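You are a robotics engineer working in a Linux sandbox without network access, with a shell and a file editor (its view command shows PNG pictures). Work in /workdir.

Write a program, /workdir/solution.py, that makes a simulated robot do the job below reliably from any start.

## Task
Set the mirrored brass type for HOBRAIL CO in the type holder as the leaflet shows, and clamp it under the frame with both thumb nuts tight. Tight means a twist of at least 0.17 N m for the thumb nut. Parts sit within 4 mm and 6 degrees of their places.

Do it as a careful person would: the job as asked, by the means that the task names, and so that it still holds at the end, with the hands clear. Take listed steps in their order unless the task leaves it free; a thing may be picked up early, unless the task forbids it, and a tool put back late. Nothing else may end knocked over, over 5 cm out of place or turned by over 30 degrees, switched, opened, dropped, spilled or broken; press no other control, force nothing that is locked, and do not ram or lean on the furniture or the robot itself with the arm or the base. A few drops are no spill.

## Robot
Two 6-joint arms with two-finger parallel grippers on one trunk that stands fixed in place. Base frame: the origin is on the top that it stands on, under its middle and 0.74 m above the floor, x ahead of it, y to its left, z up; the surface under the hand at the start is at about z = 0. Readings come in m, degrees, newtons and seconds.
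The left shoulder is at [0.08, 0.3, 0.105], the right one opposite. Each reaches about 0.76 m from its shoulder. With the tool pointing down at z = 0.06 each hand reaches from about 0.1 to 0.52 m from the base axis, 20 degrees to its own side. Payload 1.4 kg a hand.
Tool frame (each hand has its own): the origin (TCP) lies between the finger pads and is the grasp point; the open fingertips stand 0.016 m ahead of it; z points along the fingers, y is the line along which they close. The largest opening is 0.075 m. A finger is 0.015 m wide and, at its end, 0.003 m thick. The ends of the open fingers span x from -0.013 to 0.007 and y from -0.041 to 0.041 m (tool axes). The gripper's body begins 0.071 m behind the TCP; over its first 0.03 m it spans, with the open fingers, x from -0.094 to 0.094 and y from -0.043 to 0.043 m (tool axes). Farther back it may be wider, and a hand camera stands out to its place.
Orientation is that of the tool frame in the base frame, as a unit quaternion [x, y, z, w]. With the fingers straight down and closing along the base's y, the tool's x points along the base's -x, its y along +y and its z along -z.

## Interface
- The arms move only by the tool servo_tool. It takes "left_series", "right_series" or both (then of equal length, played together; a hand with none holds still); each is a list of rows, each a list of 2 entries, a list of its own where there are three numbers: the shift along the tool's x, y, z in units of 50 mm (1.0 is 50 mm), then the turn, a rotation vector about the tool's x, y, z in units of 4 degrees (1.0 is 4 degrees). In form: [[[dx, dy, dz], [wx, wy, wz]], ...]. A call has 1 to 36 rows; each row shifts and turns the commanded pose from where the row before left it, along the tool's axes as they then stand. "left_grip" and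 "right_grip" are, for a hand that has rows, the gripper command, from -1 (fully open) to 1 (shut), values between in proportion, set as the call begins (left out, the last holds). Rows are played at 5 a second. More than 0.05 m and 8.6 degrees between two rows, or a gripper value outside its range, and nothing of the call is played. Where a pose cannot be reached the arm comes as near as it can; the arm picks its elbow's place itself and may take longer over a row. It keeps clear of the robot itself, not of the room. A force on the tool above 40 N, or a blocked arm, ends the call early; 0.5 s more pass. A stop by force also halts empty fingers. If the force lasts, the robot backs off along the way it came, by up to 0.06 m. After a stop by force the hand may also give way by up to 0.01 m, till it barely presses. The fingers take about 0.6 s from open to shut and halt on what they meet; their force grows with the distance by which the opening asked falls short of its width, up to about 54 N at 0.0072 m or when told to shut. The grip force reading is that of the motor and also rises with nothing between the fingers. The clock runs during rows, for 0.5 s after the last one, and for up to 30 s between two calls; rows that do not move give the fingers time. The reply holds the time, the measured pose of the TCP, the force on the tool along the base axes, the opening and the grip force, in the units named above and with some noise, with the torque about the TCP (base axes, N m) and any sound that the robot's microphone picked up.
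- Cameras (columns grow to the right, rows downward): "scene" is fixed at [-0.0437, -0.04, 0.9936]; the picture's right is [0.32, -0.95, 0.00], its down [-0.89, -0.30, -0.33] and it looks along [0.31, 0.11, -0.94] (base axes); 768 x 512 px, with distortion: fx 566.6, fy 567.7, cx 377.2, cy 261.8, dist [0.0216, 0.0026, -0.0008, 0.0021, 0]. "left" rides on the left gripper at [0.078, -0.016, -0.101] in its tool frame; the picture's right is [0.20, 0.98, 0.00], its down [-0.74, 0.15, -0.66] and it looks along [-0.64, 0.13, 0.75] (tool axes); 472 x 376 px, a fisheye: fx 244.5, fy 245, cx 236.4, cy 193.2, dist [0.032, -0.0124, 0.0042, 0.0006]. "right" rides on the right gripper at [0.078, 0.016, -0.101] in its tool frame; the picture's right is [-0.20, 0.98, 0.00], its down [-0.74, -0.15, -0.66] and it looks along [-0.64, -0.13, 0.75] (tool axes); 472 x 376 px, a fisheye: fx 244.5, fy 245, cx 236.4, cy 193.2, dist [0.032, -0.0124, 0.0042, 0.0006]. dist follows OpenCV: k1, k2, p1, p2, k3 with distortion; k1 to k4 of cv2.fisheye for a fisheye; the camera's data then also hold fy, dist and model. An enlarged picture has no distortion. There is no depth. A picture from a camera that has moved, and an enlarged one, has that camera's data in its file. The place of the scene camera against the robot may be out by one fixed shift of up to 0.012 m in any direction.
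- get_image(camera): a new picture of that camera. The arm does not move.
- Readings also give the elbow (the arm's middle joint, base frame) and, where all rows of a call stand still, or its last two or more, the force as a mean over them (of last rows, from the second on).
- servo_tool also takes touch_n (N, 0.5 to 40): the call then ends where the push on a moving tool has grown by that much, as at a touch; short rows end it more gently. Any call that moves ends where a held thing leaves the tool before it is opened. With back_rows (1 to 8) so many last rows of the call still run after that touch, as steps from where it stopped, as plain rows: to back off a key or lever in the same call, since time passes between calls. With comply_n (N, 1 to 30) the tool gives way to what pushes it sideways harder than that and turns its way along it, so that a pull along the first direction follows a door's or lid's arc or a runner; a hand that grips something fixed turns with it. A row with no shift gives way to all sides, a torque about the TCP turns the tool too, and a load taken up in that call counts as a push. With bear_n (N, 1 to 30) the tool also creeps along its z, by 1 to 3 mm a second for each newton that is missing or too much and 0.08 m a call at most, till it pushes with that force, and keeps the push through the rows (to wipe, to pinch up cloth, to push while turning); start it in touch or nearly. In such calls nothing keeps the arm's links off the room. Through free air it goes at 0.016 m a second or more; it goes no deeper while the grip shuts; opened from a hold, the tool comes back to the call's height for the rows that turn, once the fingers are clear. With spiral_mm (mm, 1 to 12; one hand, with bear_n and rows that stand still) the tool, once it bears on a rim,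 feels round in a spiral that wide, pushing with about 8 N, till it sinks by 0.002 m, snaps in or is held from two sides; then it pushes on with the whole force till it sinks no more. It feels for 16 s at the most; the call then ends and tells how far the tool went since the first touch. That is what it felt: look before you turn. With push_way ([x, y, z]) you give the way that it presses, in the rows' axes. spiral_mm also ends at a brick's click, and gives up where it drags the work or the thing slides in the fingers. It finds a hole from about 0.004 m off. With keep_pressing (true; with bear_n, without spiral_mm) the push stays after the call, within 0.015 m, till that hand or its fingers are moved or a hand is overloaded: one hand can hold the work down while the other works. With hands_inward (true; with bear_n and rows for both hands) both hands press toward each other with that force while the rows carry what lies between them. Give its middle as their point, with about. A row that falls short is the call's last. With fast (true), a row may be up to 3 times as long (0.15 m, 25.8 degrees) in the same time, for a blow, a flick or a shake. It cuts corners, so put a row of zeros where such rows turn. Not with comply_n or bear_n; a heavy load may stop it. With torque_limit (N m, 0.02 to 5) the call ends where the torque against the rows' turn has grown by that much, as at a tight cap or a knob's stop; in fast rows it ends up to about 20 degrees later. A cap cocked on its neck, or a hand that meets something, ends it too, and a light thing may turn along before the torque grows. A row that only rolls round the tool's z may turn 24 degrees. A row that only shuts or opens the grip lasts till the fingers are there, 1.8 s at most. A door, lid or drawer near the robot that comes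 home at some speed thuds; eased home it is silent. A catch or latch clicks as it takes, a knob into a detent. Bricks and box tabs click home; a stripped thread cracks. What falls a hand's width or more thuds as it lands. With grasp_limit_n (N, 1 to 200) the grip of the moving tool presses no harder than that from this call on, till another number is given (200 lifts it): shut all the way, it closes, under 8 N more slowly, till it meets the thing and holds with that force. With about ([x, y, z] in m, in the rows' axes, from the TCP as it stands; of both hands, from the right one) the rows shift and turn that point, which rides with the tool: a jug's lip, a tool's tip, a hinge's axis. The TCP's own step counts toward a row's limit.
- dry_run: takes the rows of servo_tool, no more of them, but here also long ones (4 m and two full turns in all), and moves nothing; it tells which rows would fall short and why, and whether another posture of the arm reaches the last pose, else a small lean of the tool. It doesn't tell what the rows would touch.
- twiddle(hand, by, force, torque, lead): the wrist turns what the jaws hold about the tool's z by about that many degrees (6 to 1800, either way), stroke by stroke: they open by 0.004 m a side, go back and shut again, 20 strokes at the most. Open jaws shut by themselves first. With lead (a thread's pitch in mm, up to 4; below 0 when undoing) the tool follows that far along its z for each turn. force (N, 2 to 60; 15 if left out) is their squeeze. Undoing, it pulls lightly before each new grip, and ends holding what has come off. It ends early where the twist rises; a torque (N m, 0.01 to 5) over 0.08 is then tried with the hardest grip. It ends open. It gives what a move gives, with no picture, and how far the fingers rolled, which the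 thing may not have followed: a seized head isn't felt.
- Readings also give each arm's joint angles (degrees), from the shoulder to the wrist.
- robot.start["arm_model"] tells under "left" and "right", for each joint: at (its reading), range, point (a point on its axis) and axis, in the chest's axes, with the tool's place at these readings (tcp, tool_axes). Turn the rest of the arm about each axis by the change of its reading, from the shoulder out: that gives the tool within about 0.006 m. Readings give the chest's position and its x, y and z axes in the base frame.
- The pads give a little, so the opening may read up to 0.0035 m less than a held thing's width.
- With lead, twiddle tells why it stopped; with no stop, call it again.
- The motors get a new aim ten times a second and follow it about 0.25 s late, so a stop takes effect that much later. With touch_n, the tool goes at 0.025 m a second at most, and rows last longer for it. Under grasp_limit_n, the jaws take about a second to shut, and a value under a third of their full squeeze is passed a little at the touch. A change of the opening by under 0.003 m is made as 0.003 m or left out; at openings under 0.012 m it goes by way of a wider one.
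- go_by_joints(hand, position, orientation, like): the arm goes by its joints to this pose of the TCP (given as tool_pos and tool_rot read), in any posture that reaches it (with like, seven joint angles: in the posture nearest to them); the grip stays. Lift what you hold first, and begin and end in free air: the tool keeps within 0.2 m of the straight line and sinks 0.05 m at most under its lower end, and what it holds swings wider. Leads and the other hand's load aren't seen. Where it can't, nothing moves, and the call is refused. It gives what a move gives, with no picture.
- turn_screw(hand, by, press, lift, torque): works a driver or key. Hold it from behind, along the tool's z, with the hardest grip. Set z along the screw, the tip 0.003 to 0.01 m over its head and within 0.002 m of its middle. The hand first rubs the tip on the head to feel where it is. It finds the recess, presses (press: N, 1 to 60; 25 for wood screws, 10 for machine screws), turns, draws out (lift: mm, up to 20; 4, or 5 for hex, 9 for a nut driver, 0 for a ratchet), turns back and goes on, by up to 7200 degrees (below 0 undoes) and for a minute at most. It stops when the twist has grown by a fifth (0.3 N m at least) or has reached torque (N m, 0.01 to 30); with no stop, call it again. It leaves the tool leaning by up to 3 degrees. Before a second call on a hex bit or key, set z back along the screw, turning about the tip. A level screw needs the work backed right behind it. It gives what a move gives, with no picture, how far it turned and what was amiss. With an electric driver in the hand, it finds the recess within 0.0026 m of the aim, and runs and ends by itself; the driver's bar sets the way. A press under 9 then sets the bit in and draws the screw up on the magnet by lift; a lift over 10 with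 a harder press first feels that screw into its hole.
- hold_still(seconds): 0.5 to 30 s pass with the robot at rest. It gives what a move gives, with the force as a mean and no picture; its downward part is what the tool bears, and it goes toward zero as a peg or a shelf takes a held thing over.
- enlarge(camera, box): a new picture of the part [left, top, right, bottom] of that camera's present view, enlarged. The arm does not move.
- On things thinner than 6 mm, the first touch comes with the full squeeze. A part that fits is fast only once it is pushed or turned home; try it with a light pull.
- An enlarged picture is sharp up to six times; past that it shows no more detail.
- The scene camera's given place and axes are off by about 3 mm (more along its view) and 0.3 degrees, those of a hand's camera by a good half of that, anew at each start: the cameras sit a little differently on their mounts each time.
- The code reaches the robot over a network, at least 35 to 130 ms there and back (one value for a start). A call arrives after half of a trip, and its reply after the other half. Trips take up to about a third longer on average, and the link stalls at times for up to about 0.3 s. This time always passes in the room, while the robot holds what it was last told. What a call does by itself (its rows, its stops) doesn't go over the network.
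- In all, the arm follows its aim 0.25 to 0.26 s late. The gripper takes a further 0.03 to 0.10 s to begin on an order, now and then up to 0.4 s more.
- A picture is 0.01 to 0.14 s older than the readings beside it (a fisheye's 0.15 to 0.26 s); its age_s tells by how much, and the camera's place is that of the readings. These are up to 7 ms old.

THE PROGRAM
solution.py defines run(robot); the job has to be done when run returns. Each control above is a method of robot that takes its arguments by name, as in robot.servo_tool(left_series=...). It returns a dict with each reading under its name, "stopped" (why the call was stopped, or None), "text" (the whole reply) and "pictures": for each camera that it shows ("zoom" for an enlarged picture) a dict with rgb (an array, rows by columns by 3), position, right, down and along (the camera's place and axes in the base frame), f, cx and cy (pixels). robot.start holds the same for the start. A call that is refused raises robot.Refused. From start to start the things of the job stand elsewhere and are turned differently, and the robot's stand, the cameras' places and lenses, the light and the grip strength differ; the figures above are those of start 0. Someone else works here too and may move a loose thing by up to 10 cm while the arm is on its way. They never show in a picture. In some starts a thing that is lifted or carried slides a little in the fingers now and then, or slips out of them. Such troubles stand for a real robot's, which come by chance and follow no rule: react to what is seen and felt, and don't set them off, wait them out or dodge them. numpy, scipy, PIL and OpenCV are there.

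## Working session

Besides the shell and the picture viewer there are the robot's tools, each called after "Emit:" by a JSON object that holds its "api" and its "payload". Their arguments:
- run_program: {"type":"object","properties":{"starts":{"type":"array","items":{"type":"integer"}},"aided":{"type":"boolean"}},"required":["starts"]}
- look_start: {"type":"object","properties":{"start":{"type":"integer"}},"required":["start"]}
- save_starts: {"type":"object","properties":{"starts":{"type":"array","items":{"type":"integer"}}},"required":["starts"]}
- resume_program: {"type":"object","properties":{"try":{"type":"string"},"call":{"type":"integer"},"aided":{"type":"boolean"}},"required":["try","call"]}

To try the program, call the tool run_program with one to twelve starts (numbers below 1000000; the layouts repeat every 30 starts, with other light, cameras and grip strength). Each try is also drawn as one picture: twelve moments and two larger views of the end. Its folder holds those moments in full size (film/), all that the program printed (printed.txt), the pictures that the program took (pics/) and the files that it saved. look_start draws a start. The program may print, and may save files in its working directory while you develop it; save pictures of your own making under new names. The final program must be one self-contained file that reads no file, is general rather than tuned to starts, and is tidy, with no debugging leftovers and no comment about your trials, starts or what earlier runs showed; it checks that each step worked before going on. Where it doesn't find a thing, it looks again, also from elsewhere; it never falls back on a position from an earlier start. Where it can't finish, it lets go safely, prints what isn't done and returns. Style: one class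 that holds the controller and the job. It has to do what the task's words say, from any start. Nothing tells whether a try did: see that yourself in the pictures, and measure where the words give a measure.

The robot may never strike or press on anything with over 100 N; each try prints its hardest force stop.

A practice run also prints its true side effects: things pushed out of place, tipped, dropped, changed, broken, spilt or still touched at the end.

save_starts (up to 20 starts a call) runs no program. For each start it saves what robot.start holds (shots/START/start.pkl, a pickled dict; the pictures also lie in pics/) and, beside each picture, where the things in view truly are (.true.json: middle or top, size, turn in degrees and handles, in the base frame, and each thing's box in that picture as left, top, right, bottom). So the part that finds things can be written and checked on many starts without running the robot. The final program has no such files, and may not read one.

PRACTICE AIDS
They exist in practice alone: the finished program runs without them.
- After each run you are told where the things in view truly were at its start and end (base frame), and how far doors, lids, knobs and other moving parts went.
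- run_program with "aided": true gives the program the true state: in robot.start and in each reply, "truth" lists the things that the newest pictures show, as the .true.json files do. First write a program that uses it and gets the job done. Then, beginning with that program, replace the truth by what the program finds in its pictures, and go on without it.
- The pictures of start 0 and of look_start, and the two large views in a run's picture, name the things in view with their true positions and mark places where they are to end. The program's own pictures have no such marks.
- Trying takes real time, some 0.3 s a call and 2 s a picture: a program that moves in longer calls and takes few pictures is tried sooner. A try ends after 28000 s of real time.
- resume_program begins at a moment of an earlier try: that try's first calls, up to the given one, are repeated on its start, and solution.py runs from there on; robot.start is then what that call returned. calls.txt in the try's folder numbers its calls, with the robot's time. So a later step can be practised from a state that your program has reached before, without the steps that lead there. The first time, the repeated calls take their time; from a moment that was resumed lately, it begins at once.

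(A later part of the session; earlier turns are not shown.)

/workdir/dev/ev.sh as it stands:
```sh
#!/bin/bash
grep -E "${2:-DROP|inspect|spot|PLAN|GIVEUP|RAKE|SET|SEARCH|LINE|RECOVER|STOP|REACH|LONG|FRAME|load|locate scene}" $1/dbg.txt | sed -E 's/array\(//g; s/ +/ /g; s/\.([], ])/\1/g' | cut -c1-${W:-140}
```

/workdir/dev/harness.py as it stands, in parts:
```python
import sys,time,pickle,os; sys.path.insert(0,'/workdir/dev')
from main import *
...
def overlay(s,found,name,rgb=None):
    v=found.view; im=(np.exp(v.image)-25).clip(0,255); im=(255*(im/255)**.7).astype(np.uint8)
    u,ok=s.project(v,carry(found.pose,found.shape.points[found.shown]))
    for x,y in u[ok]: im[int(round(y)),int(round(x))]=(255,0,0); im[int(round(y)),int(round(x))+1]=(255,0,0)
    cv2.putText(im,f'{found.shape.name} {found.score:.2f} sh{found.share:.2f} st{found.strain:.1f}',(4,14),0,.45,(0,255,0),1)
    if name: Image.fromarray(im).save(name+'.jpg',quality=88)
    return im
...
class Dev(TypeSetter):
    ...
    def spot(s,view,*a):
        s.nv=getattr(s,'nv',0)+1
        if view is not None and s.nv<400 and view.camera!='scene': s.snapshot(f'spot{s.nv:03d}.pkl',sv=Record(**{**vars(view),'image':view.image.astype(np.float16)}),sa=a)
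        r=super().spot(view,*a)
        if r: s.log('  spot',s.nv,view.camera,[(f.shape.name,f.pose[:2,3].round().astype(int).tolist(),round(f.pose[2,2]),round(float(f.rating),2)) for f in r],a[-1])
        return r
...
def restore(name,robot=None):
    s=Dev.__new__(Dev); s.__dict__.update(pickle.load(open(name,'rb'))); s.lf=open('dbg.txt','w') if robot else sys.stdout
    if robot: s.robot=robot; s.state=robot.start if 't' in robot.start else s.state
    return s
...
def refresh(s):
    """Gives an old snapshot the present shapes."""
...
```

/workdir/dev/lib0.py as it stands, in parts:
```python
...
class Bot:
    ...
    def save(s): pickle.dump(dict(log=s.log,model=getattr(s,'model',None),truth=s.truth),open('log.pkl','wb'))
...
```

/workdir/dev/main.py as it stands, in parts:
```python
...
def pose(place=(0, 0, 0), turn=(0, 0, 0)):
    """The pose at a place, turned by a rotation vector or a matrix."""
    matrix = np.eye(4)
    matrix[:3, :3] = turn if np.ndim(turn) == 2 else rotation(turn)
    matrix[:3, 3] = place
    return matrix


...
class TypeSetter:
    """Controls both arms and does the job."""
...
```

View /tmp/a.jpg

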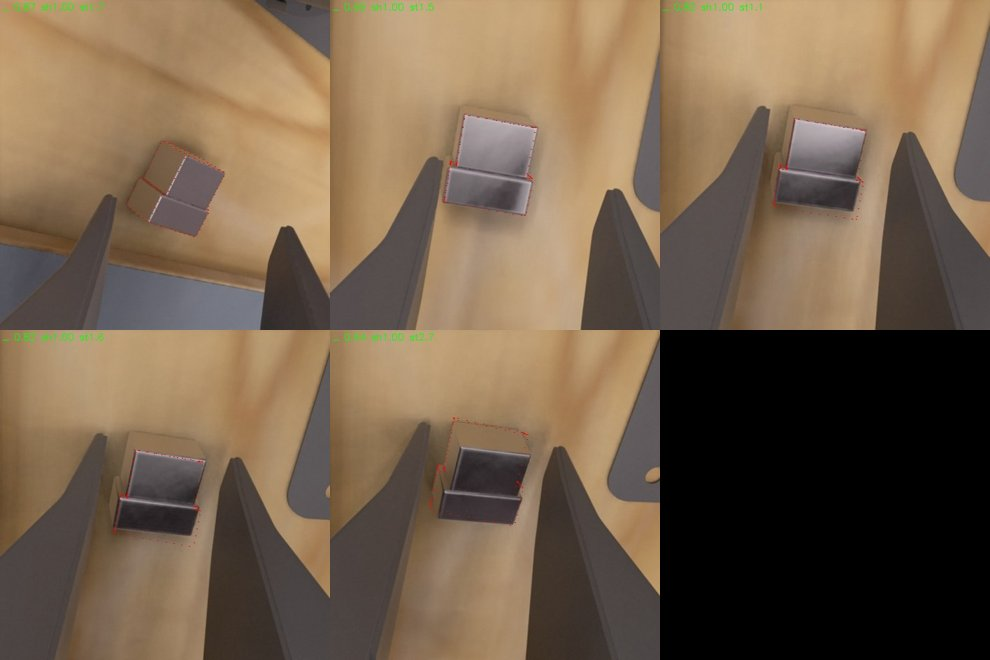

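```bash
cd /workdir; cat src/c_vision.py
```

```text
    # ---- Pictures ----

    @staticmethod
    def camera_pose(picture):
        return pose(np.array(picture["position"]) * 1000, orthonormal([picture[key] for key in ("right", "down", "along")]))

    def frame_box(self, camera, points):
        """The part of a camera's view that holds the points, or None if they are out of sight."""
        lens = self.scene.lens if camera == "scene" else self.arms[camera].lens
        eye = self.camera_pose(lens) if camera == "scene" else self.tool(camera) @ self.arms[camera].mount
        local = carry(inverse(eye), points)
        radius = np.linalg.norm(local[:, :2], axis=1) + 1e-9
        angle = np.arctan2(radius, local[:, 2])
        reach = np.tan(np.minimum(angle, 1.4)) if camera == "scene" else angle * (1 + lens["dist"][0] * angle ** 2)
        pixels = local[:, :2] * (reach / radius * lens["f"])[:, None] + [lens["cx"], lens["cy"]]
        size = np.array(lens["rgb"].shape[1::-1])
        low, high = np.clip(pixels.min(0), 0, size), np.clip(pixels.max(0), 0, size)
        if (high - low).min() < 4:
            return None
        half = np.minimum(np.maximum((high - low) / 2, size / 12), 135 if camera != "scene" else size / 2)
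        middle = np.clip((low + high) / 2, half, size - half)
        return np.r_[middle - half, middle + half].clip(0).tolist()

    def shoot(self, camera, points):
        """An enlarged picture of the points, with the camera's corrected pose."""
        box = self.frame_box(camera, points)
        picture = box and self.call("enlarge", camera=camera, box=box)["pictures"].get("zoom")
        if picture is None:
            return None
        view = Record(camera=camera, image=cv2.GaussianBlur(np.log(picture["rgb"].astype(np.float32) + 25), (0, 0), 0.6),
                      focal=picture["f"], centre=np.array([picture["cx"], picture["cy"]]), given=self.camera_pose(picture))
        self.register(view)
        return view

    def register(self, view):
        """Works out, from the present calibration, where a picture was taken and what blocks its view."""
        if view.camera == "scene":
            view.pose = pose([0, 0, self.scene.errors[0]]) @ view.given
            view.device, view.pivot, view.basis, view.hulls = self.scene, view.pose[:3, 3], np.eye(6)[:, 2:3], []
            view.jitter = np.diag([0.1, 0.1, 0.1, 0.05, 0.05, 0.01]) ** 2
            view.blockers = [planes for hand in HANDS for planes in self.limbs(hand, self.joints(hand))]
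            return
        hand = view.camera
        arm, tool = self.arms[hand], self.tool(hand)
        view.pose = tool @ pose(arm.mount_error) @ inverse(self.reading(hand)) @ view.given
        view.device, view.pivot, view.basis = arm, tool[:3, 3], self.corrected(hand, self.joints(hand))[1]
        view.jitter = np.diag([1.8, 1.8, 1.3, 0.4, 0.4, 0.4]) ** 2
        view.hulls = [carry(tool, hull) for hull in hand_hulls(self.opening(hand))]
        view.blockers = [solid(hull) - [0, 0, 0, 0.5] for hull in view.hulls]

    @staticmethod
    def project(view, points):
        """The pixels of points, and which of them lie in the picture."""
        local = (points - view.pose[:3, 3]) @ view.pose[:3, :3]
        pixels = local[..., :2] / np.maximum(local[..., 2:], 1) * view.focal + view.centre
        inside = (local[..., 2] > 20) & (pixels > 2).all(-1) & (pixels < np.array(view.image.shape[1::-1]) - 3).all(-1)
        return pixels, inside

    @staticmethod
    def sample(view, pixels):
        return cv2.remap(view.image, pixels.astype(np.float32), None, cv2.INTER_LINEAR, borderMode=cv2.BORDER_REPLICATE)

    @staticmethod
    def facing(shape, eye):
        """Which of a shape's edge points show from an eye given in its own frame."""
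        sight = eye - shape.points
        across = abs((sight * shape.normals).sum(-1)) <= 0.13 * np.linalg.norm(sight[..., :2], axis=-1)
        return across & ~hidden(shape.points, eye, shape.solids)

    def obstacles(self, *but):
        """The solids of all parts but the given ones."""
        return [planes for part in self.parts if all(part is not other for other in but)
                and (where := self.whereabouts(part)) is not None for planes in placed(part.shape.solids, where)]

    def assembly(self, part):
        """A part's shape, for the holder with all that is set in it, and the parts that make it up."""
        members = [other for other in self.parts if other.seat is not None and part is self.holder]
        return joined(part.shape, [(other.shape, other.seat) for other in members]), [part] + members

    def whereabouts(self, part):
        for hand, arm in self.arms.items():
            if arm.load is part:
                return self.tool(hand) @ inverse(arm.grasp)
        return part.pose if part.seat is None else self.holder.pose @ part.seat

    # ---- Model fitting ----

    def edge_profiles(self, view, shape, where, shown, reach):
        """Looks for edges across each model edge: their offsets, strengths and change with the pose."""
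        points = carry(where, shape.points[shown])
        pixels, inside = self.project(view, points)
        run = self.project(view, points + shape.runs[shown] @ where[:3, :3].T)[0] - pixels
        length = np.linalg.norm(run, axis=1, keepdims=True) + 1e-6
        along = run / length
        across = along @ [[0, 1], [-1, 0]]
        grid = (pixels[:, None, None] + across[:, None, None] * np.arange(-reach - 2, reach + 3)[:, None]
                + (along * length.clip(2, 20))[:, None, None] * np.linspace(-0.4, 0.4, 5)[:, None, None])
        profile = self.sample(view, grid.reshape(len(points), -1, 2)).reshape(len(points), 5, -1, 3).mean(1)
        slope = np.sqrt(((profile[:, 2:] - profile[:, :-2]) ** 2).mean(2))
        before, here, after = slope[:, :-2], slope[:, 1:-1], slope[:, 2:]
        offsets = np.arange(-reach, reach + 1) + np.clip((before - after) / np.minimum(before - 2 * here + after, -1e-6) / 2, -0.5, 0.5)
        strengths = ((here > before) & (here >= after) & inside[:, None]) * here ** 2 / (here ** 2 + shape.faint ** 2)
        depth = np.maximum((points - view.pose[:3, 3]) @ view.pose[:3, 2], 1)[:, None]
        pull = np.c_[across * view.focal, -(across * (pixels - view.centre)).sum(1)] / depth @ view.pose[:3, :3].T
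        return offsets, strengths, np.c_[pull, np.radians(np.cross(points - where[:3, 3], pull))]

    def fit(self, view, shape, guess, spread, occluders, start=None):
        """Fits a shape's pose to the picture's edges, given a guess with a covariance; None if it is out of sight."""
        where = guess if start is None else start
        prior, eye = np.linalg.inv(spread), view.pose[:3, 3]

        def showing():
            points = carry(where, shape.points)
            shown = self.facing(shape, carry(inverse(where), eye))
            total = shown.sum()
            shown &= self.project(view, points)[1]
            shown[shown] = ~hidden(points[shown], eye, occluders)
            return shown, shown.sum() / total

        shown, share = showing()
        if shown.sum() < 16:
            return None
        jacobian = self.edge_profiles(view, shape, where, shown, 1)[2]
        scale = np.sqrt((jacobian[:, :3] ** 2).sum(1).mean())
        search = spread if start is None else np.linalg.inv(prior + jacobian.T @ jacobian / len(jacobian) * 4 / scale ** 2)
        blur = min(14, np.sqrt(np.einsum("ij,jk,ik", jacobian, search, jacobian) / len(jacobian)) / 1.5)
        while blur > 1:
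            reach = int(blur * 5) + 3
            _, strengths, jacobian = self.edge_profiles(view, shape, where, shown, reach)
            reward = (0.7 * np.minimum(gaussian_filter1d(strengths, blur) * blur * 2.5, 1)
                      + 0.3 * gaussian_filter1d(maximum_filter1d(strengths, int(blur) + 1), blur / 2))
            reward[:, [0, -1]] = reward.mean()
            step, moved = np.zeros(6), difference(where, guess)
            for _ in range(5):
                trials = step + self.random.standard_normal((700, 6)) @ np.linalg.cholesky(search).T
                trials[0] = step
                cells = np.clip(np.rint(trials @ jacobian.T).astype(int) + reach, 0, 2 * reach)
                merit = 400 * reward[np.arange(len(reward)), cells].mean(1) - (((trials + moved) @ prior) * (trials + moved)).sum(1)
                best = trials[np.argsort(-merit)[:30]]
                step, search = best[:8].mean(0), 0.7 * np.cov(best.T) + 0.3 * search
            where = nudged(where, step)
            search = np.linalg.inv(prior + jacobian.T @ jacobian / len(jacobian) * 9 / blur ** 2)
            blur /= 2.4
        shown, share = showing()
        if shown.sum() < 16:
            return None
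        for width in np.array([2, 1.6, 1.3, 1.1, 1, 1, 1]) * max(0.8, scale / 4):
            offsets, strengths, jacobian = self.edge_profiles(view, shape, where, shown, int(3 * width) + 1)
            weights = strengths * np.exp(-0.5 * (offsets / width) ** 2)
            total = weights.sum(1)
            trust = total / (total + 0.15)
            gain = min(1, 60 / len(total)) / max(0.8, scale / 4) ** 2
            information = prior + gain * (jacobian.T * trust) @ jacobian
            pull = gain * (jacobian.T * trust) @ ((weights * offsets).sum(1) / (total + 1e-9))
            where = nudged(where, np.linalg.solve(information, pull - prior @ difference(where, guess)))
        moved = difference(where, guess)
        return Record(shape=shape, pose=where, guess=guess, spread=np.linalg.inv(information), prior=spread, share=share,
                      score=np.minimum(weights.max(1) * 1.2, 1).mean(), strain=np.sqrt(moved @ prior @ moved), shown=shown, view=view)

    def best_fit(self, view, shape, guess, spread, occluders, starts=()):
        """The best of fits from the given starts and, while none is convincing, from random ones."""
        best, root = None, np.linalg.cholesky(spread)
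        for attempt, start in enumerate([*starts, None] + [nudged(guess, root @ self.random.normal(0, 1.2, 6)) for _ in range(7)]):
            if best is not None and best.score > 0.9 - 0.02 * attempt and attempt >= len(starts):
                break
            found = self.fit(view, shape, guess, spread, occluders, start)
            if found and (best is None or found.score - 0.003 * found.strain ** 2 > best.score - 0.003 * best.strain ** 2):
                best = found
        return best

    def view_spread(self, view, where, place, turn, askew=False):
        """How far a lying part may seem to be from its guess: by its own freedom and by the camera's errors."""
        move = lever(where[:3, 3] - view.pivot)
        camera = view.basis @ view.device.spread @ view.basis.T + view.jitter
        return move @ camera @ move.T + np.diag([place, place, 0.4, 0.15, 0.15, turn] + askew * np.array([1, 1, 4, 6, 6, 2])) ** 2

    def absorb(self, found):
        """Learns the camera's errors from a fit, and returns the part's pose as it then appears."""
        view, device = found.view, found.view.device
        gain = -device.spread @ (lever(found.guess[:3, 3] - view.pivot) @ view.basis).T @ np.linalg.inv(found.prior)
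        device.errors = device.errors + gain @ difference(found.pose, found.guess)
        device.spread = device.spread - gain @ (found.prior - found.spread) @ gain.T
        relative = inverse(view.pose) @ found.pose
        self.register(view)
        return view.pose @ relative

    def glyph_match(self, view, shape, where, occluders):
        """How well the block's top shows its letter, from -1 to 1."""
        points = carry(where, shape.glyph.points)
        pixels, shown = self.project(view, points)
        shown &= ~hidden(points, view.pose[:3, 3], occluders)
        if shown.mean() < 0.5:
            return 0.0
        return np.nan_to_num(np.corrcoef(self.sample(view, pixels[None, shown])[0].mean(1), shape.glyph.ink[shown])[0, 1])

    # ---- Search on a plane ----

    def edge_maps(self, view, centre, radius, cell):
        """Edge strength in eight directions, on a grid in the level plane through centre."""
        half = int(radius / cell)
        steps = np.arange(-2 * half, 2 * half + 1) * cell / 2
        points = np.dstack([*np.meshgrid(steps, steps), np.zeros((len(steps),) * 2)]) + centre
        pixels, inside = self.project(view, points)
        image = cv2.GaussianBlur(self.sample(view, pixels), (0, 0), 0.8)
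        dx, dy = (cv2.Sobel(image, cv2.CV_32F, i, 1 - i, scale=0.25) for i in (1, 0))
        power, cos, sin = (dx * dx + dy * dy).mean(2) + 1e-9, (dx * dx - dy * dy).mean(2), 2 * (dx * dy).mean(2)
        ridge = (power / cv2.dilate(power, np.ones((3, 3)))) ** 2
        strength = inside * ridge * power / (power + 0.06 ** 2)
        layers = []
        for angle in np.arange(8) * np.pi / 4:
            match = np.maximum(0, (cos * float(np.cos(angle)) + sin * float(np.sin(angle))) / power) ** 2
            layers.append(cv2.GaussianBlur(cv2.dilate(strength * match, np.ones((3, 3))), (0, 0), 1.0)[::2, ::2])
        return Record(layers=np.array(layers), points=points[::2, ::2], origin=points[0, 0], cell=cell, eye=view.pose[:3, 3])

    @staticmethod
    def cast(maps, points):
        """The cells of the edge maps in which points appear."""
        rays = points - maps.eye
        scale = (maps.origin[2] - maps.eye[2]) / np.minimum(rays[..., 2:], -5)
        return (maps.eye + rays * scale - maps.origin)[..., :2] / maps.cell

    def blank(self, maps, corners, margin):
        """Wipes the edges of a known thing from the maps."""
        mask = np.zeros(maps.layers.shape[1:], np.uint8)
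        hull = cv2.convexHull(np.int32(self.cast(maps, corners).clip(-2e4, 2e4)))
        cv2.polylines(cv2.fillConvexPoly(mask, hull, 1), [hull], True, 1, int(2 * margin / maps.cell) + 1)
        maps.layers[:, mask > 0] = 0

    def sweep(self, maps, shape, guess, yaws, radius, peaks=1):
        """Scores a part turned by each yaw and shifted about a guess; returns (score, pose) pairs, best first."""
        stride = max(1, len(shape.points) // 170)
        shape = Record(points=shape.points[::stride], runs=shape.runs[::stride], normals=shape.normals[::stride],
                       solids=shape.solids, corners=shape.corners)
        middle = carry(guess, shape.corners).mean(0)
        lying = np.array([pose(middle, [0, 0, yaw]) @ pose(-middle) @ guess for yaw in yaws])
        turns, places = lying[:, :3, :3], lying[:, None, :3, 3]
        shown = self.facing(shape, (maps.eye - places) @ turns)
        cells, ends = (self.cast(maps, points @ turns.transpose(0, 2, 1) + places)
                       for points in (shape.points, shape.points + shape.runs))
        runs = ends - cells
        weights = (np.linalg.norm(runs, axis=-1).clip(0, 4 / maps.cell) * shown).astype(np.float32)
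        bins = np.rint(np.arctan2(runs[..., 1], runs[..., 0]) * 8 / np.pi + 4).astype(int) % 8
        span = int(radius / maps.cell)
        windows = sliding_window_view(maps.layers, (2 * span + 1,) * 2, axis=(1, 2))
        cells = np.rint(cells).astype(int) - span
        shown &= ((cells >= 0) & (cells < windows.shape[1])).all(-1)
        results = []
        for i, use in enumerate(shown):
            scores = np.tensordot(weights[i, use], windows[bins[i, use], cells[i, use, 1], cells[i, use, 0]], 1)
            for _ in range(peaks):
                row, column = np.unravel_index(scores.argmax(), scores.shape)
                offset = np.array([column - span, row - span, 0]) * maps.cell
                results.append((scores[row, column] / weights[i].sum(), pose(offset) @ lying[i]))
                scores[max(0, row - 20):row + 21, max(0, column - 20):column + 21] = 0
        return sorted(results, key=lambda result: -result[0])

    def locate(self, view, part, guess, place, turn):
        """Finds a lying part near a guess that is good to place (mm) and turn (degrees); None if it is not there."""
        shape, members = self.assembly(part)
        spread = self.view_spread(view, guess, place, turn, part.askew)
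        size = np.ptp(shape.corners[:, 0]) / 2
        cell = 1.0 if size < 30 else 2.0
        radius, swing = 2.5 * np.sqrt(spread[0, 0] + spread[1, 1]), 2.5 * np.sqrt(spread[5, 5])
        count = int(swing * size / cell / 100)
        maps = self.edge_maps(view, guess[:3, 3] + [0, 0, shape.plane], radius + size + 45, cell)
        starts = self.sweep(maps, shape, guess, np.linspace(-swing, swing, 2 * count + 3) * (count > 0), radius)
        return self.best_fit(view, shape, guess, spread, view.blockers + self.obstacles(*members), [None, starts[0][1], starts[1][1]])

    # ---- Calibration ----

    def calibrate_mount(self, hand):
        """Finds where the camera sits against the open fingertips, over other ground while they don't show cleanly."""
        arm = self.arms[hand]
        self.grip(hand, 75)
        for attempt, (x, y) in enumerate(((280, 250), (300, 170), (240, 320), (340, 270), (240, 200))):
            self.travel(hand, pointing_down([x, y * arm.side, 120], 0), 120)
            tool, pads = self.tool(hand), pad_shape(self.opening(hand))
            view = self.shoot(hand, carry(tool, box_corners((-16, -46, 0), (12, 46, 22))))
            starts = [pose((carry(tool, TIP) - view.pose[:3, 3]) * share) @ tool for share in np.linspace(-0.06, 0.06, 7)]
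            found = self.best_fit(view, pads, tool, spread_along(tool, [3, 2, 4, 0.01, 0.01, 0.01]), [], [None] + starts)
            if found and found.score > 0.88 - 0.04 * attempt:
                arm.mount_error = arm.mount_error - (inverse(tool) @ found.pose)[:3, 3]
                return True
        return False
```

```bash
cd /workdir; ls runs/071_start22/spot*.pkl | tr '\n' ' ' | sed 's/runs\/071_start22\///g'; echo; ls runs/071_start52/spot*.pkl | tr '\n' ' '| sed 's/runs\/071_start52\///g'; echo;  W=150 dev/ev.sh runs/071_start52 "spot|inspect|SEARCH|PLAN _" | head -60; W=150 dev/ev.sh runs/071_start22 "spot|inspect|SEARCH|PLAN _" | head -40
```

```text
spot019.pkl spot020.pkl spot021.pkl spot022.pkl spot023.pkl spot024.pkl spot025.pkl spot026.pkl spot027.pkl spot028.pkl spot029.pkl spot030.pkl spot031.pkl spot032.pkl spot033.pkl spot034.pkl spot053.pkl spot054.pkl spot055.pkl spot056.pkl spot057.pkl spot058.pkl spot095.pkl spot096.pkl spot097.pkl spot098.pkl spot099.pkl spot100.pkl spot101.pkl spot102.pkl spot103.pkl spot104.pkl spot105.pkl spot106.pkl spot107.pkl spot108.pkl spot109.pkl spot110.pkl spot111.pkl spot112.pkl spot113.pkl spot114.pkl spot115.pkl spot116.pkl spot117.pkl spot118.pkl spot119.pkl spot124.pkl spot125.pkl spot126.pkl spot127.pkl spot128.pkl spot165.pkl spot166.pkl spot167.pkl spot168.pkl spot169.pkl spot170.pkl spot171.pkl spot172.pkl spot173.pkl spot210.pkl spot211.pkl spot212.pkl spot213.pkl spot250.pkl spot251.pkl spot252.pkl spot253.pkl spot254.pkl spot255.pkl spot256.pkl 
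spot019.pkl spot020.pkl spot021.pkl spot022.pkl spot023.pkl spot024.pkl spot025.pkl spot026.pkl spot027.pkl spot028.pkl spot029.pkl spot030.pkl spot031.pkl spot032.pkl spot051.pkl spot052.pkl spot065.pkl spot066.pkl spot067.pkl spot068.pkl spot069.pkl spot070.pkl spot071.pkl spot072.pkl spot073.pkl spot074.pkl spot111.pkl spot112.pkl spot113.pkl spot114.pkl spot115.pkl spot116.pkl spot117.pkl spot154.pkl spot155.pkl spot156.pkl spot157.pkl spot194.pkl spot195.pkl spot196.pkl spot197.pkl spot198.pkl spot199.pkl spot200.pkl spot201.pkl spot202.pkl spot203.pkl 
[58 t=119] SEARCH ['H', 'O', 'B', 'R', 'A', 'I', 'L', '_', 'C', 'O', 'nut', 'nut']
[79 t=133] spot 1 scene [('H', [307, -291], 1, 1.37)] upright
[79 t=133] spot 2 scene [('H', [307, -291], 1, 1.35), ('C', [285, -234], 1, 1.38)] upright
[79 t=133] spot 3 scene [('C', [285, -234], 1, 1.39)] upright
[79 t=133] spot 4 scene [('B', [346, -165], 1, 1.37), ('L', [366, -84], 1, 1.39)] upright
[79 t=133] spot 5 scene [('B', [346, -165], 1, 1.36), ('C', [285, -234], 1, 1.39), ('L', [366, -84], 1, 1.39)] upright
[79 t=133] spot 6 scene [('C', [285, -234], 1, 1.38)] upright
[79 t=133] spot 7 scene [('nut', [429, 54], 1, 1.06), ('L', [366, -84], 1, 1.37), ('I', [328, 59], 1, 1.34)] upright
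[79 t=133] spot 8 scene [('L', [366, -84], 1, 1.38), ('I', [328, 59], 1, 1.35)] upright
[79 t=133] spot 10 scene [('nut', [404, 268], 1, 1.11), ('O', [440, 221], 1, 1.32)] upright
[79 t=133] spot 11 scene [('nut', [405, 270], 1, 1.15)] upright
[79 t=133] spot 13 scene [('R', [345, 402], 1, 1.3), ('nut', [405, 270], 1, 1.08)] upright
[79 t=133] spot 14 scene [('A', [241, 336], 1, 1.28), ('R', [345, 402], 1, 1.3), ('O', [286, 440], 1, 1.29)] upright
[79 t=133] spot 15 scene [('A', [241, 336], 1, 1.3)] upright
[79 t=133] spot 17 scene [('O', [286, 440], 1, 1.29)] upright
[79 t=133] spot 18 scene [('O', [286, 440], 1, 1.29)] upright
[79 t=133] inspect [ 307 -291 28] False
[82 t=159] spot 19 right [('H', [302, -290], 1, 1.32), ('C', [280, -233], 1, 1.38)] upright
[82 t=159] inspect [ 345 -165 29] False
[85 t=169] spot 21 right [('B', [345, -165], 1, 1.4), ('L', [364, -85], 1, 1.38)] upright
[85 t=169] inspect [429 54 21] False
[90 t=185] spot 23 left [('nut', [426, 54], 1, 1.17)] upright
[90 t=185] inspect [328 59 25] False
[93 t=191] spot 25 left [('I', [327, 58], 1, 1.45)] upright
[93 t=191] inspect [440 221 30] False
[96 t=196] spot 27 left [('O', [438, 221], 1, 1.42), ('nut', [403, 269], 1, 1.11)] upright
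[96 t=196] inspect [240 335 28] False
[99 t=202] spot 29 left [('A', [239, 335], 1, 1.42)] upright
[99 t=202] inspect [345 401 29] False
[102 t=206] spot 31 left [('R', [343, 399], 1, 1.42), ('O', [284, 438], 1, 1.47)] upright
[102 t=206] spot 44 scene [('_', [160, 297], 0, 1.17)] flat
[102 t=206] spot 47 scene [('_', [160, 297], 0, 1.15), ('_', [162, 302], 0, 1.19)] flat
[102 t=206] inspect [149 297 9] False
[115 t=242] inspect [ 130 -382 12] True
[119 t=252] inspect [ 233 -382 12] True
[122 t=260] spot 68 right [('_', [230, -417], 1, 1.11)] upright
[122 t=260] SEARCHED True 141s [('H', (302, -290, 1)), ('O', (438, 220, 1)), ('B', (345, -165, 1)), ('R', (343, 399, 1)), ('A', (239, 335, 1)), ('I', 
[218 t=394] spot 71 right [('B', [213, -113], 1, 1.34)] upright
[439 t=658] PLAN _ [ 230 -417 0] ('right', 1, [-0.26, 0 , -0.97]), None) 0.1s
[444 t=671] SEARCH ['_']
[444 t=671] inspect [ 231 -417 12] False
[467 t=690] spot 104 scene [('_', [161, 300], 0, 1.17)] flat
[467 t=690] spot 107 scene [('_', [160, 297], 0, 1.11), ('_', [162, 303], 0, 1.17)] flat
[467 t=690] inspect [149 297 9] False
[470 t=711] inspect [ 231 -417 12] True
[474 t=722] spot 115 right [('_', [308, -474], -1, 1.21)] askew
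[474 t=722] SEARCHED True 65s [('_', (308, -474, -1)), ('C', (280, -233, 1)), ('O', (284, 438, 1)), ('nut', (426, 54, 1)), ('nut', (403, 269, 1))]
[474 t=722] PLAN _ [ 308 -474 25] ('right', 0, [ 0 , -0.26, 0.97]), ([274, -97, 35]), [-0, 0, -1]))) 33.5s
[498 t=779] SEARCH ['_']
[498 t=779] inspect [ 314 -478 12] False
[521 t=798] spot 147 scene [('_', [161, 300], 0, 1.17)] flat
[521 t=798] spot 150 scene [('_', [160, 297], 0, 1.17), ('_', [162, 303], 0, 1.2)] flat
[521 t=798] inspect [149 297 9] False
[524 t=818] spot 155 left [('_', [161, 297], 0, 1.12)] flat
[524 t=818] SEARCHED True 50s [('_', (161, 297, 0)), ('C', (280, -233, 1)), ('O', (284, 438, 1)), ('nut', (426, 54, 1)), ('nut', (403, 269, 1))]
[524 t=818] PLAN _ [161 297 6] None 37.8s
[524 t=818] SEARCH ['_']
[524 t=818] inspect [150 297 12] False
[546 t=858] spot 187 scene [('_', [161, 300], 0, 1.18)] flat
[546 t=858] spot 190 scene [('_', [160, 297], 0, 1.14)] flat
[54 t=106] SEARCH ['H', 'O', 'B', 'R', 'A', 'I', 'L', '_', 'C', 'O', 'nut', 'nut']
[75 t=119] spot 2 scene [('H', [319, -281], 1, 1.42)] upright
[75 t=119] spot 4 scene [('B', [359, -155], 1, 1.36), ('L', [379, -75], 1, 1.45)] upright
[75 t=119] spot 5 scene [('B', [359, -155], 1, 1.38), ('C', [298, -223], 1, 1.4), ('L', [379, -75], 1, 1.44)] upright
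[75 t=119] spot 6 scene [('C', [298, -223], 1, 1.4)] upright
[75 t=119] spot 7 scene [('L', [379, -75], 1, 1.46), ('I', [342, 68], 1, 1.41), ('nut', [444, 63], 1, 1.14)] upright
[75 t=119] spot 8 scene [('L', [379, -75], 1, 1.45), ('I', [342, 68], 1, 1.42)] upright
[75 t=119] spot 10 scene [('O', [455, 230], 1, 1.37), ('nut', [422, 280], 1, 1.13)] upright
[75 t=119] spot 13 scene [('R', [362, 411], 1, 1.35), ('nut', [422, 280], 1, 1.14)] upright
[75 t=119] spot 14 scene [('R', [361, 410], 1, 1.35), ('A', [257, 346], 1, 1.37), ('O', [304, 450], 1, 1.33)] upright
[75 t=119] spot 15 scene [('A', [257, 346], 1, 1.36)] upright
[75 t=119] spot 17 scene [('O', [303, 450], 1, 1.33)] upright
[75 t=119] inspect [ 319 -281 28] False
[78 t=146] spot 19 right [('H', [315, -282], 1, 1.39), ('C', [294, -225], 1, 1.38)] upright
[78 t=146] inspect [ 358 -155 29] False
[81 t=156] spot 21 right [('B', [355, -158], 1, 1.41), ('L', [375, -78], 1, 1.42)] upright
[81 t=156] inspect [444 63 22] False
[86 t=173] spot 23 left [('nut', [442, 66], 1, 1.2)] upright
[86 t=173] inspect [342 68 25] False
[89 t=179] spot 25 left [('I', [342, 67], 1, 1.4)] upright
[89 t=179] inspect [455 230 30] False
[92 t=185] spot 27 left [('O', [453, 233], 1, 1.46), ('nut', [419, 282], 1, 1.2)] upright
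[92 t=185] inspect [257 345 27] False
[95 t=191] spot 29 left [('A', [254, 347], 1, 1.44)] upright
[95 t=191] inspect [361 410 31] False
[98 t=195] spot 31 left [('R', [358, 413], 1, 1.46)] upright
[98 t=195] inspect [303 450 30] False
[101 t=200] spot 33 left [('O', [300, 451], 1, 1.42)] upright
[101 t=200] spot 46 scene [('_', [177, 309], 0, 1.15)] flat
[101 t=200] spot 49 scene [('_', [177, 308], 0, 1.16)] flat
[101 t=200] inspect [166 309 7] False
[104 t=214] spot 54 left [('_', [114, 328], -1, 1.13)] flat
[104 t=214] SEARCHED True 104s [('H', (315, -282, 1)), ('O', (453, 232, 1)), ('B', (355, -158, 1)), ('R', (358, 413, 1)), ('A', (254, 347, 1)), ('I', 
[203 t=357] spot 55 right [('B', [230, -101], 1, 1.36)] upright
[406 t=613] PLAN _ [114 328 23] None 31.9s
[406 t=613] SEARCH ['_']
[406 t=613] inspect [114 328 12] False
[433 t=667] spot 83 scene [('_', [520, 84], 0, 0.83)] flat
[433 t=667] spot 88 scene [('_', [177, 309], 0, 1.15)] flat
[433 t=667] spot 91 scene [('_', [177, 308], 0, 1.16)] flat
```

```bash
cd /workdir; cat > dev/t_sp2.py <<'E'
import sys; sys.path.insert(0,'/workdir/dev')
from harness import *
out=[]
for a in sys.argv[1:]:
    d,n=a.split(':'); s=refresh(restore(f'runs/{d}/spot{int(n):03d}.pkl'))
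    v=s.sv; v.image=v.image.astype(np.float32); v.device=s.arms[v.camera]
    got=[]; conv=s.convincing
    def c(f,askew):
        r=conv(f,askew); got.append((f,r)); return r
    s.convincing=c
    TypeSetter.spot(s,v,*s.sa)
    got.sort(key=lambda g:-g[0].rating)
    print(a,s.sa[-1],[(f.shape.name,f.pose[:3,3].round().astype(int).tolist(),round(f.pose[2,2]),round(float(f.score),2),round(float(f.merit),2),round(float(f.rating),2),bool(r)) for f,r in got[:3]])
    im=overlay(s,got[0][0],None) if got else (255*((np.exp(v.image)-25).clip(0,255)/255)**.7).astype(np.uint8)
    cv2.putText(im,a[4:],(4,34),0,.6,(0,255,255),2)
    out.append(cv2.resize(im,(300,300),interpolation=cv2.INTER_AREA))
while len(out)%4: out.append(out[0]*0)
Image.fromarray(np.vstack([np.hstack(out[i:i+4]) for i in range(0,len(out),4)])).save('/tmp/a.jpg',quality=85)
E
python3 dev/t_sp2.py 071_start22:54 071_start22:96 071_start22:166 071_start22:211 071_start22:251 071_start22:126 071_start52:52 071_start52:68 071_start52:112 071_start52:115 071_start52:155 071_start52:195
```

```text
071_start22:54 flat [('_', [114, 328, 23], -1, 0.71, 0.71, 1.13, True), ('_', [176, 308, 2], 0, 0.77, 0.77, 1.1, False), ('_', [95, 350, 24], -1, 0.75, 0.75, 1.09, False)]
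071_start22:96 flat [('_', [175, 308, 3], 0, 0.75, 0.75, 1.11, False), ('_', [112, 326, -2], 1, 0.51, 0.51, 0.92, False), ('_', [97, 279, 2], 1, 0.62, 0.62, 0.9, False)]
071_start22:166 flat [('_', [157, 306, -2], 1, 0.72, 0.68, 1.11, True), ('_', [80, 403, 0], 1, 0.51, 0.43, 0.73, False), ('_', [95, 305, 0], 1, 0.43, 0.4, 0.68, False)]
071_start22:211 flat [('_', [157, 308, 0], 1, 0.74, 0.74, 1.1, False), ('_', [95, 280, 23], -1, 0.56, 0.56, 0.77, False), ('_', [82, 404, -1], 1, 0.48, 0.41, 0.7, False)]
071_start22:251 flat [('_', [142, 409, 4], 0, 0.76, 0.76, 1.11, False), ('_', [86, 322, 1], 1, 0.35, 0.32, 0.65, False), ('_', [99, 397, 12], 0, 0.32, 0.31, 0.64, False)]
071_start22:126 askew [('_', [267, 222, 46], 1, 0.87, 0.87, 1.21, True), ('_', [301, 217, 47], -1, 0.72, 0.72, 1.03, False), ('_', [289, 175, 40], 1, 0.74, 0.74, 1.01, False)]
071_start52:52 flat [('_', [97, 320, 26], -1, 0.68, 0.68, 1.13, False), ('_', [161, 298, 3], 0, 0.75, 0.75, 1.06, False), ('_', [74, 337, 12], 0, 0.75, 0.71, 1.0, False)]
071_start52:68 upright [('_', [230, -417, 0], 1, 0.71, 0.71, 1.12, True), ('_', [180, -327, 17], 1, 0.49, 0.49, 0.87, False), ('_', [298, -424, 2], 1, 0.51, 0.43, 0.76, False)]
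071_start52:112 flat [('_', [160, 296, 3], 0, 0.72, 0.72, 1.07, False), ('_', [106, 334, 23], -1, 0.54, 0.39, 0.76, False), ('_', [76, 319, 11], 0, 0.45, 0.45, 0.76, False)]
071_start52:115 askew [('_', [308, -474, 20], -1, 0.8, 0.8, 1.17, False), ('_', [291, -432, 14], -1, 0.79, 0.79, 1.16, False), ('_', [230, -417, 15], -1, 0.79, 0.79, 1.16, False)]
071_start52:155 flat [('_', [161, 297, 3], 0, 0.79, 0.79, 1.12, True), ('_', [90, 264, 2], 1, 0.74, 0.74, 1.1, False), ('_', [110, 275, 23], -1, 0.8, 0.65, 1.05, False)]
071_start52:195 flat [('_', [160, 297, 2], 0, 0.76, 0.76, 1.1, False), ('_', [82, 384, 12], 0, 0.49, 0.49, 0.85, False), ('_', [91, 313, 0], 1, 0.44, 0.43, 0.81, False)]
```

View /tmp/a.jpg

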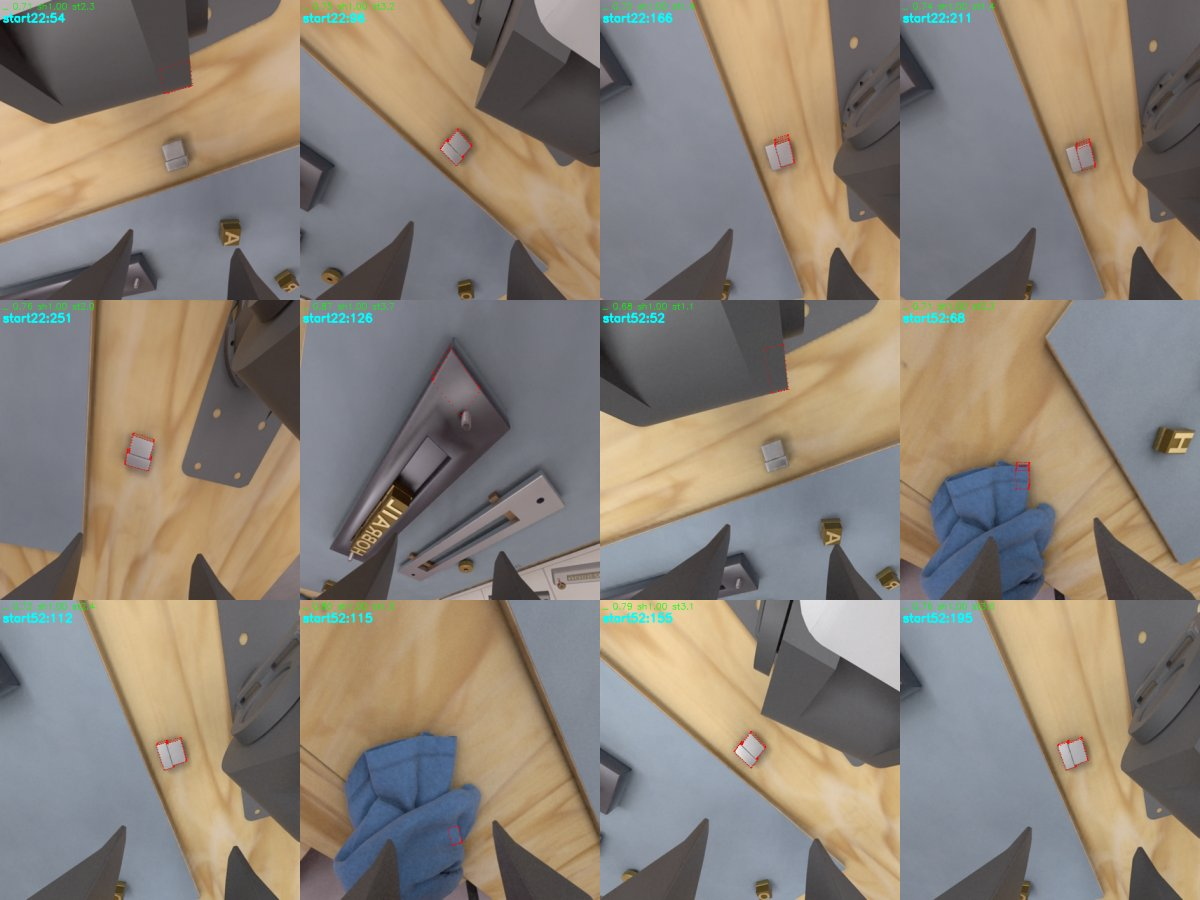

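```bash
cd /workdir; ls runs/*/spot*.pkl | cut -d/ -f2 | uniq -c | awk '{printf "%s:%s ",$2,$1}'; echo; grep -lE "spot [0-9]+ (left|right) .*'_'.*(flat|askew)" runs/0[5-7]*/dbg.txt | tr '\n' ' '; df -h /workdir | tail -1
```

```text
033_start17:15 034_start2:4 035_start17:8 036_start1:115 036_start4:46 036_start5:38 036_start6:88 036_start7:71 036_start8:119 038_start1:135 038_start10:150 038_start11:99 038_start8:157 039_start10:24 039_start12:54 039_start13:48 039_start8:28 040_start15:30 040_start16:36 040_start17:34 040_start18:18 040_start19:56 040_start2:38 041_start18:8 043_start18:41 047_start10:4 050_start30:20 050_start31:68 050_start33:98 050_start35:20 050_start36:26 057_start106:40 057_start34:74 057_start65:18 057_start92:210 058_start32:51 058_start37:277 058_start38:26 058_start39:72 058_start40:24 058_start41:65 058_start42:36 058_start43:16 061_start37:56 061_start39:22 061_start44:216 061_start45:35 061_start46:30 061_start47:42 061_start48:22 061_start49:229 063_start104:26 063_start108:18 063_start45:16 063_start46:32 063_start64:22 063_start67:88 063_start75:20 063_start76:60 064_start76:193 065_start76:4 066_start64:18 067_start64:179 068_start60:24 068_start61:66 068_start62:62 068_start63:67 068_start66:235 068_start68:18 068_start69:22 068_start76:40 069_start66:26 069_start70:22 069_start71:63 069_start72:26 069_start73:160 069_start74:83 069_start77:36 069_start78:20 069_start79:57 069_start94:22 071_start22:72 071_start25:28 071_start26:44 071_start52:47 
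runs/061_start44/dbg.txt runs/063_start104/dbg.txt runs/069_start74/dbg.txt runs/071_start22/dbg.txt runs/071_start52/dbg.txt /dev/vda        252G   47G   35G  58% /
```

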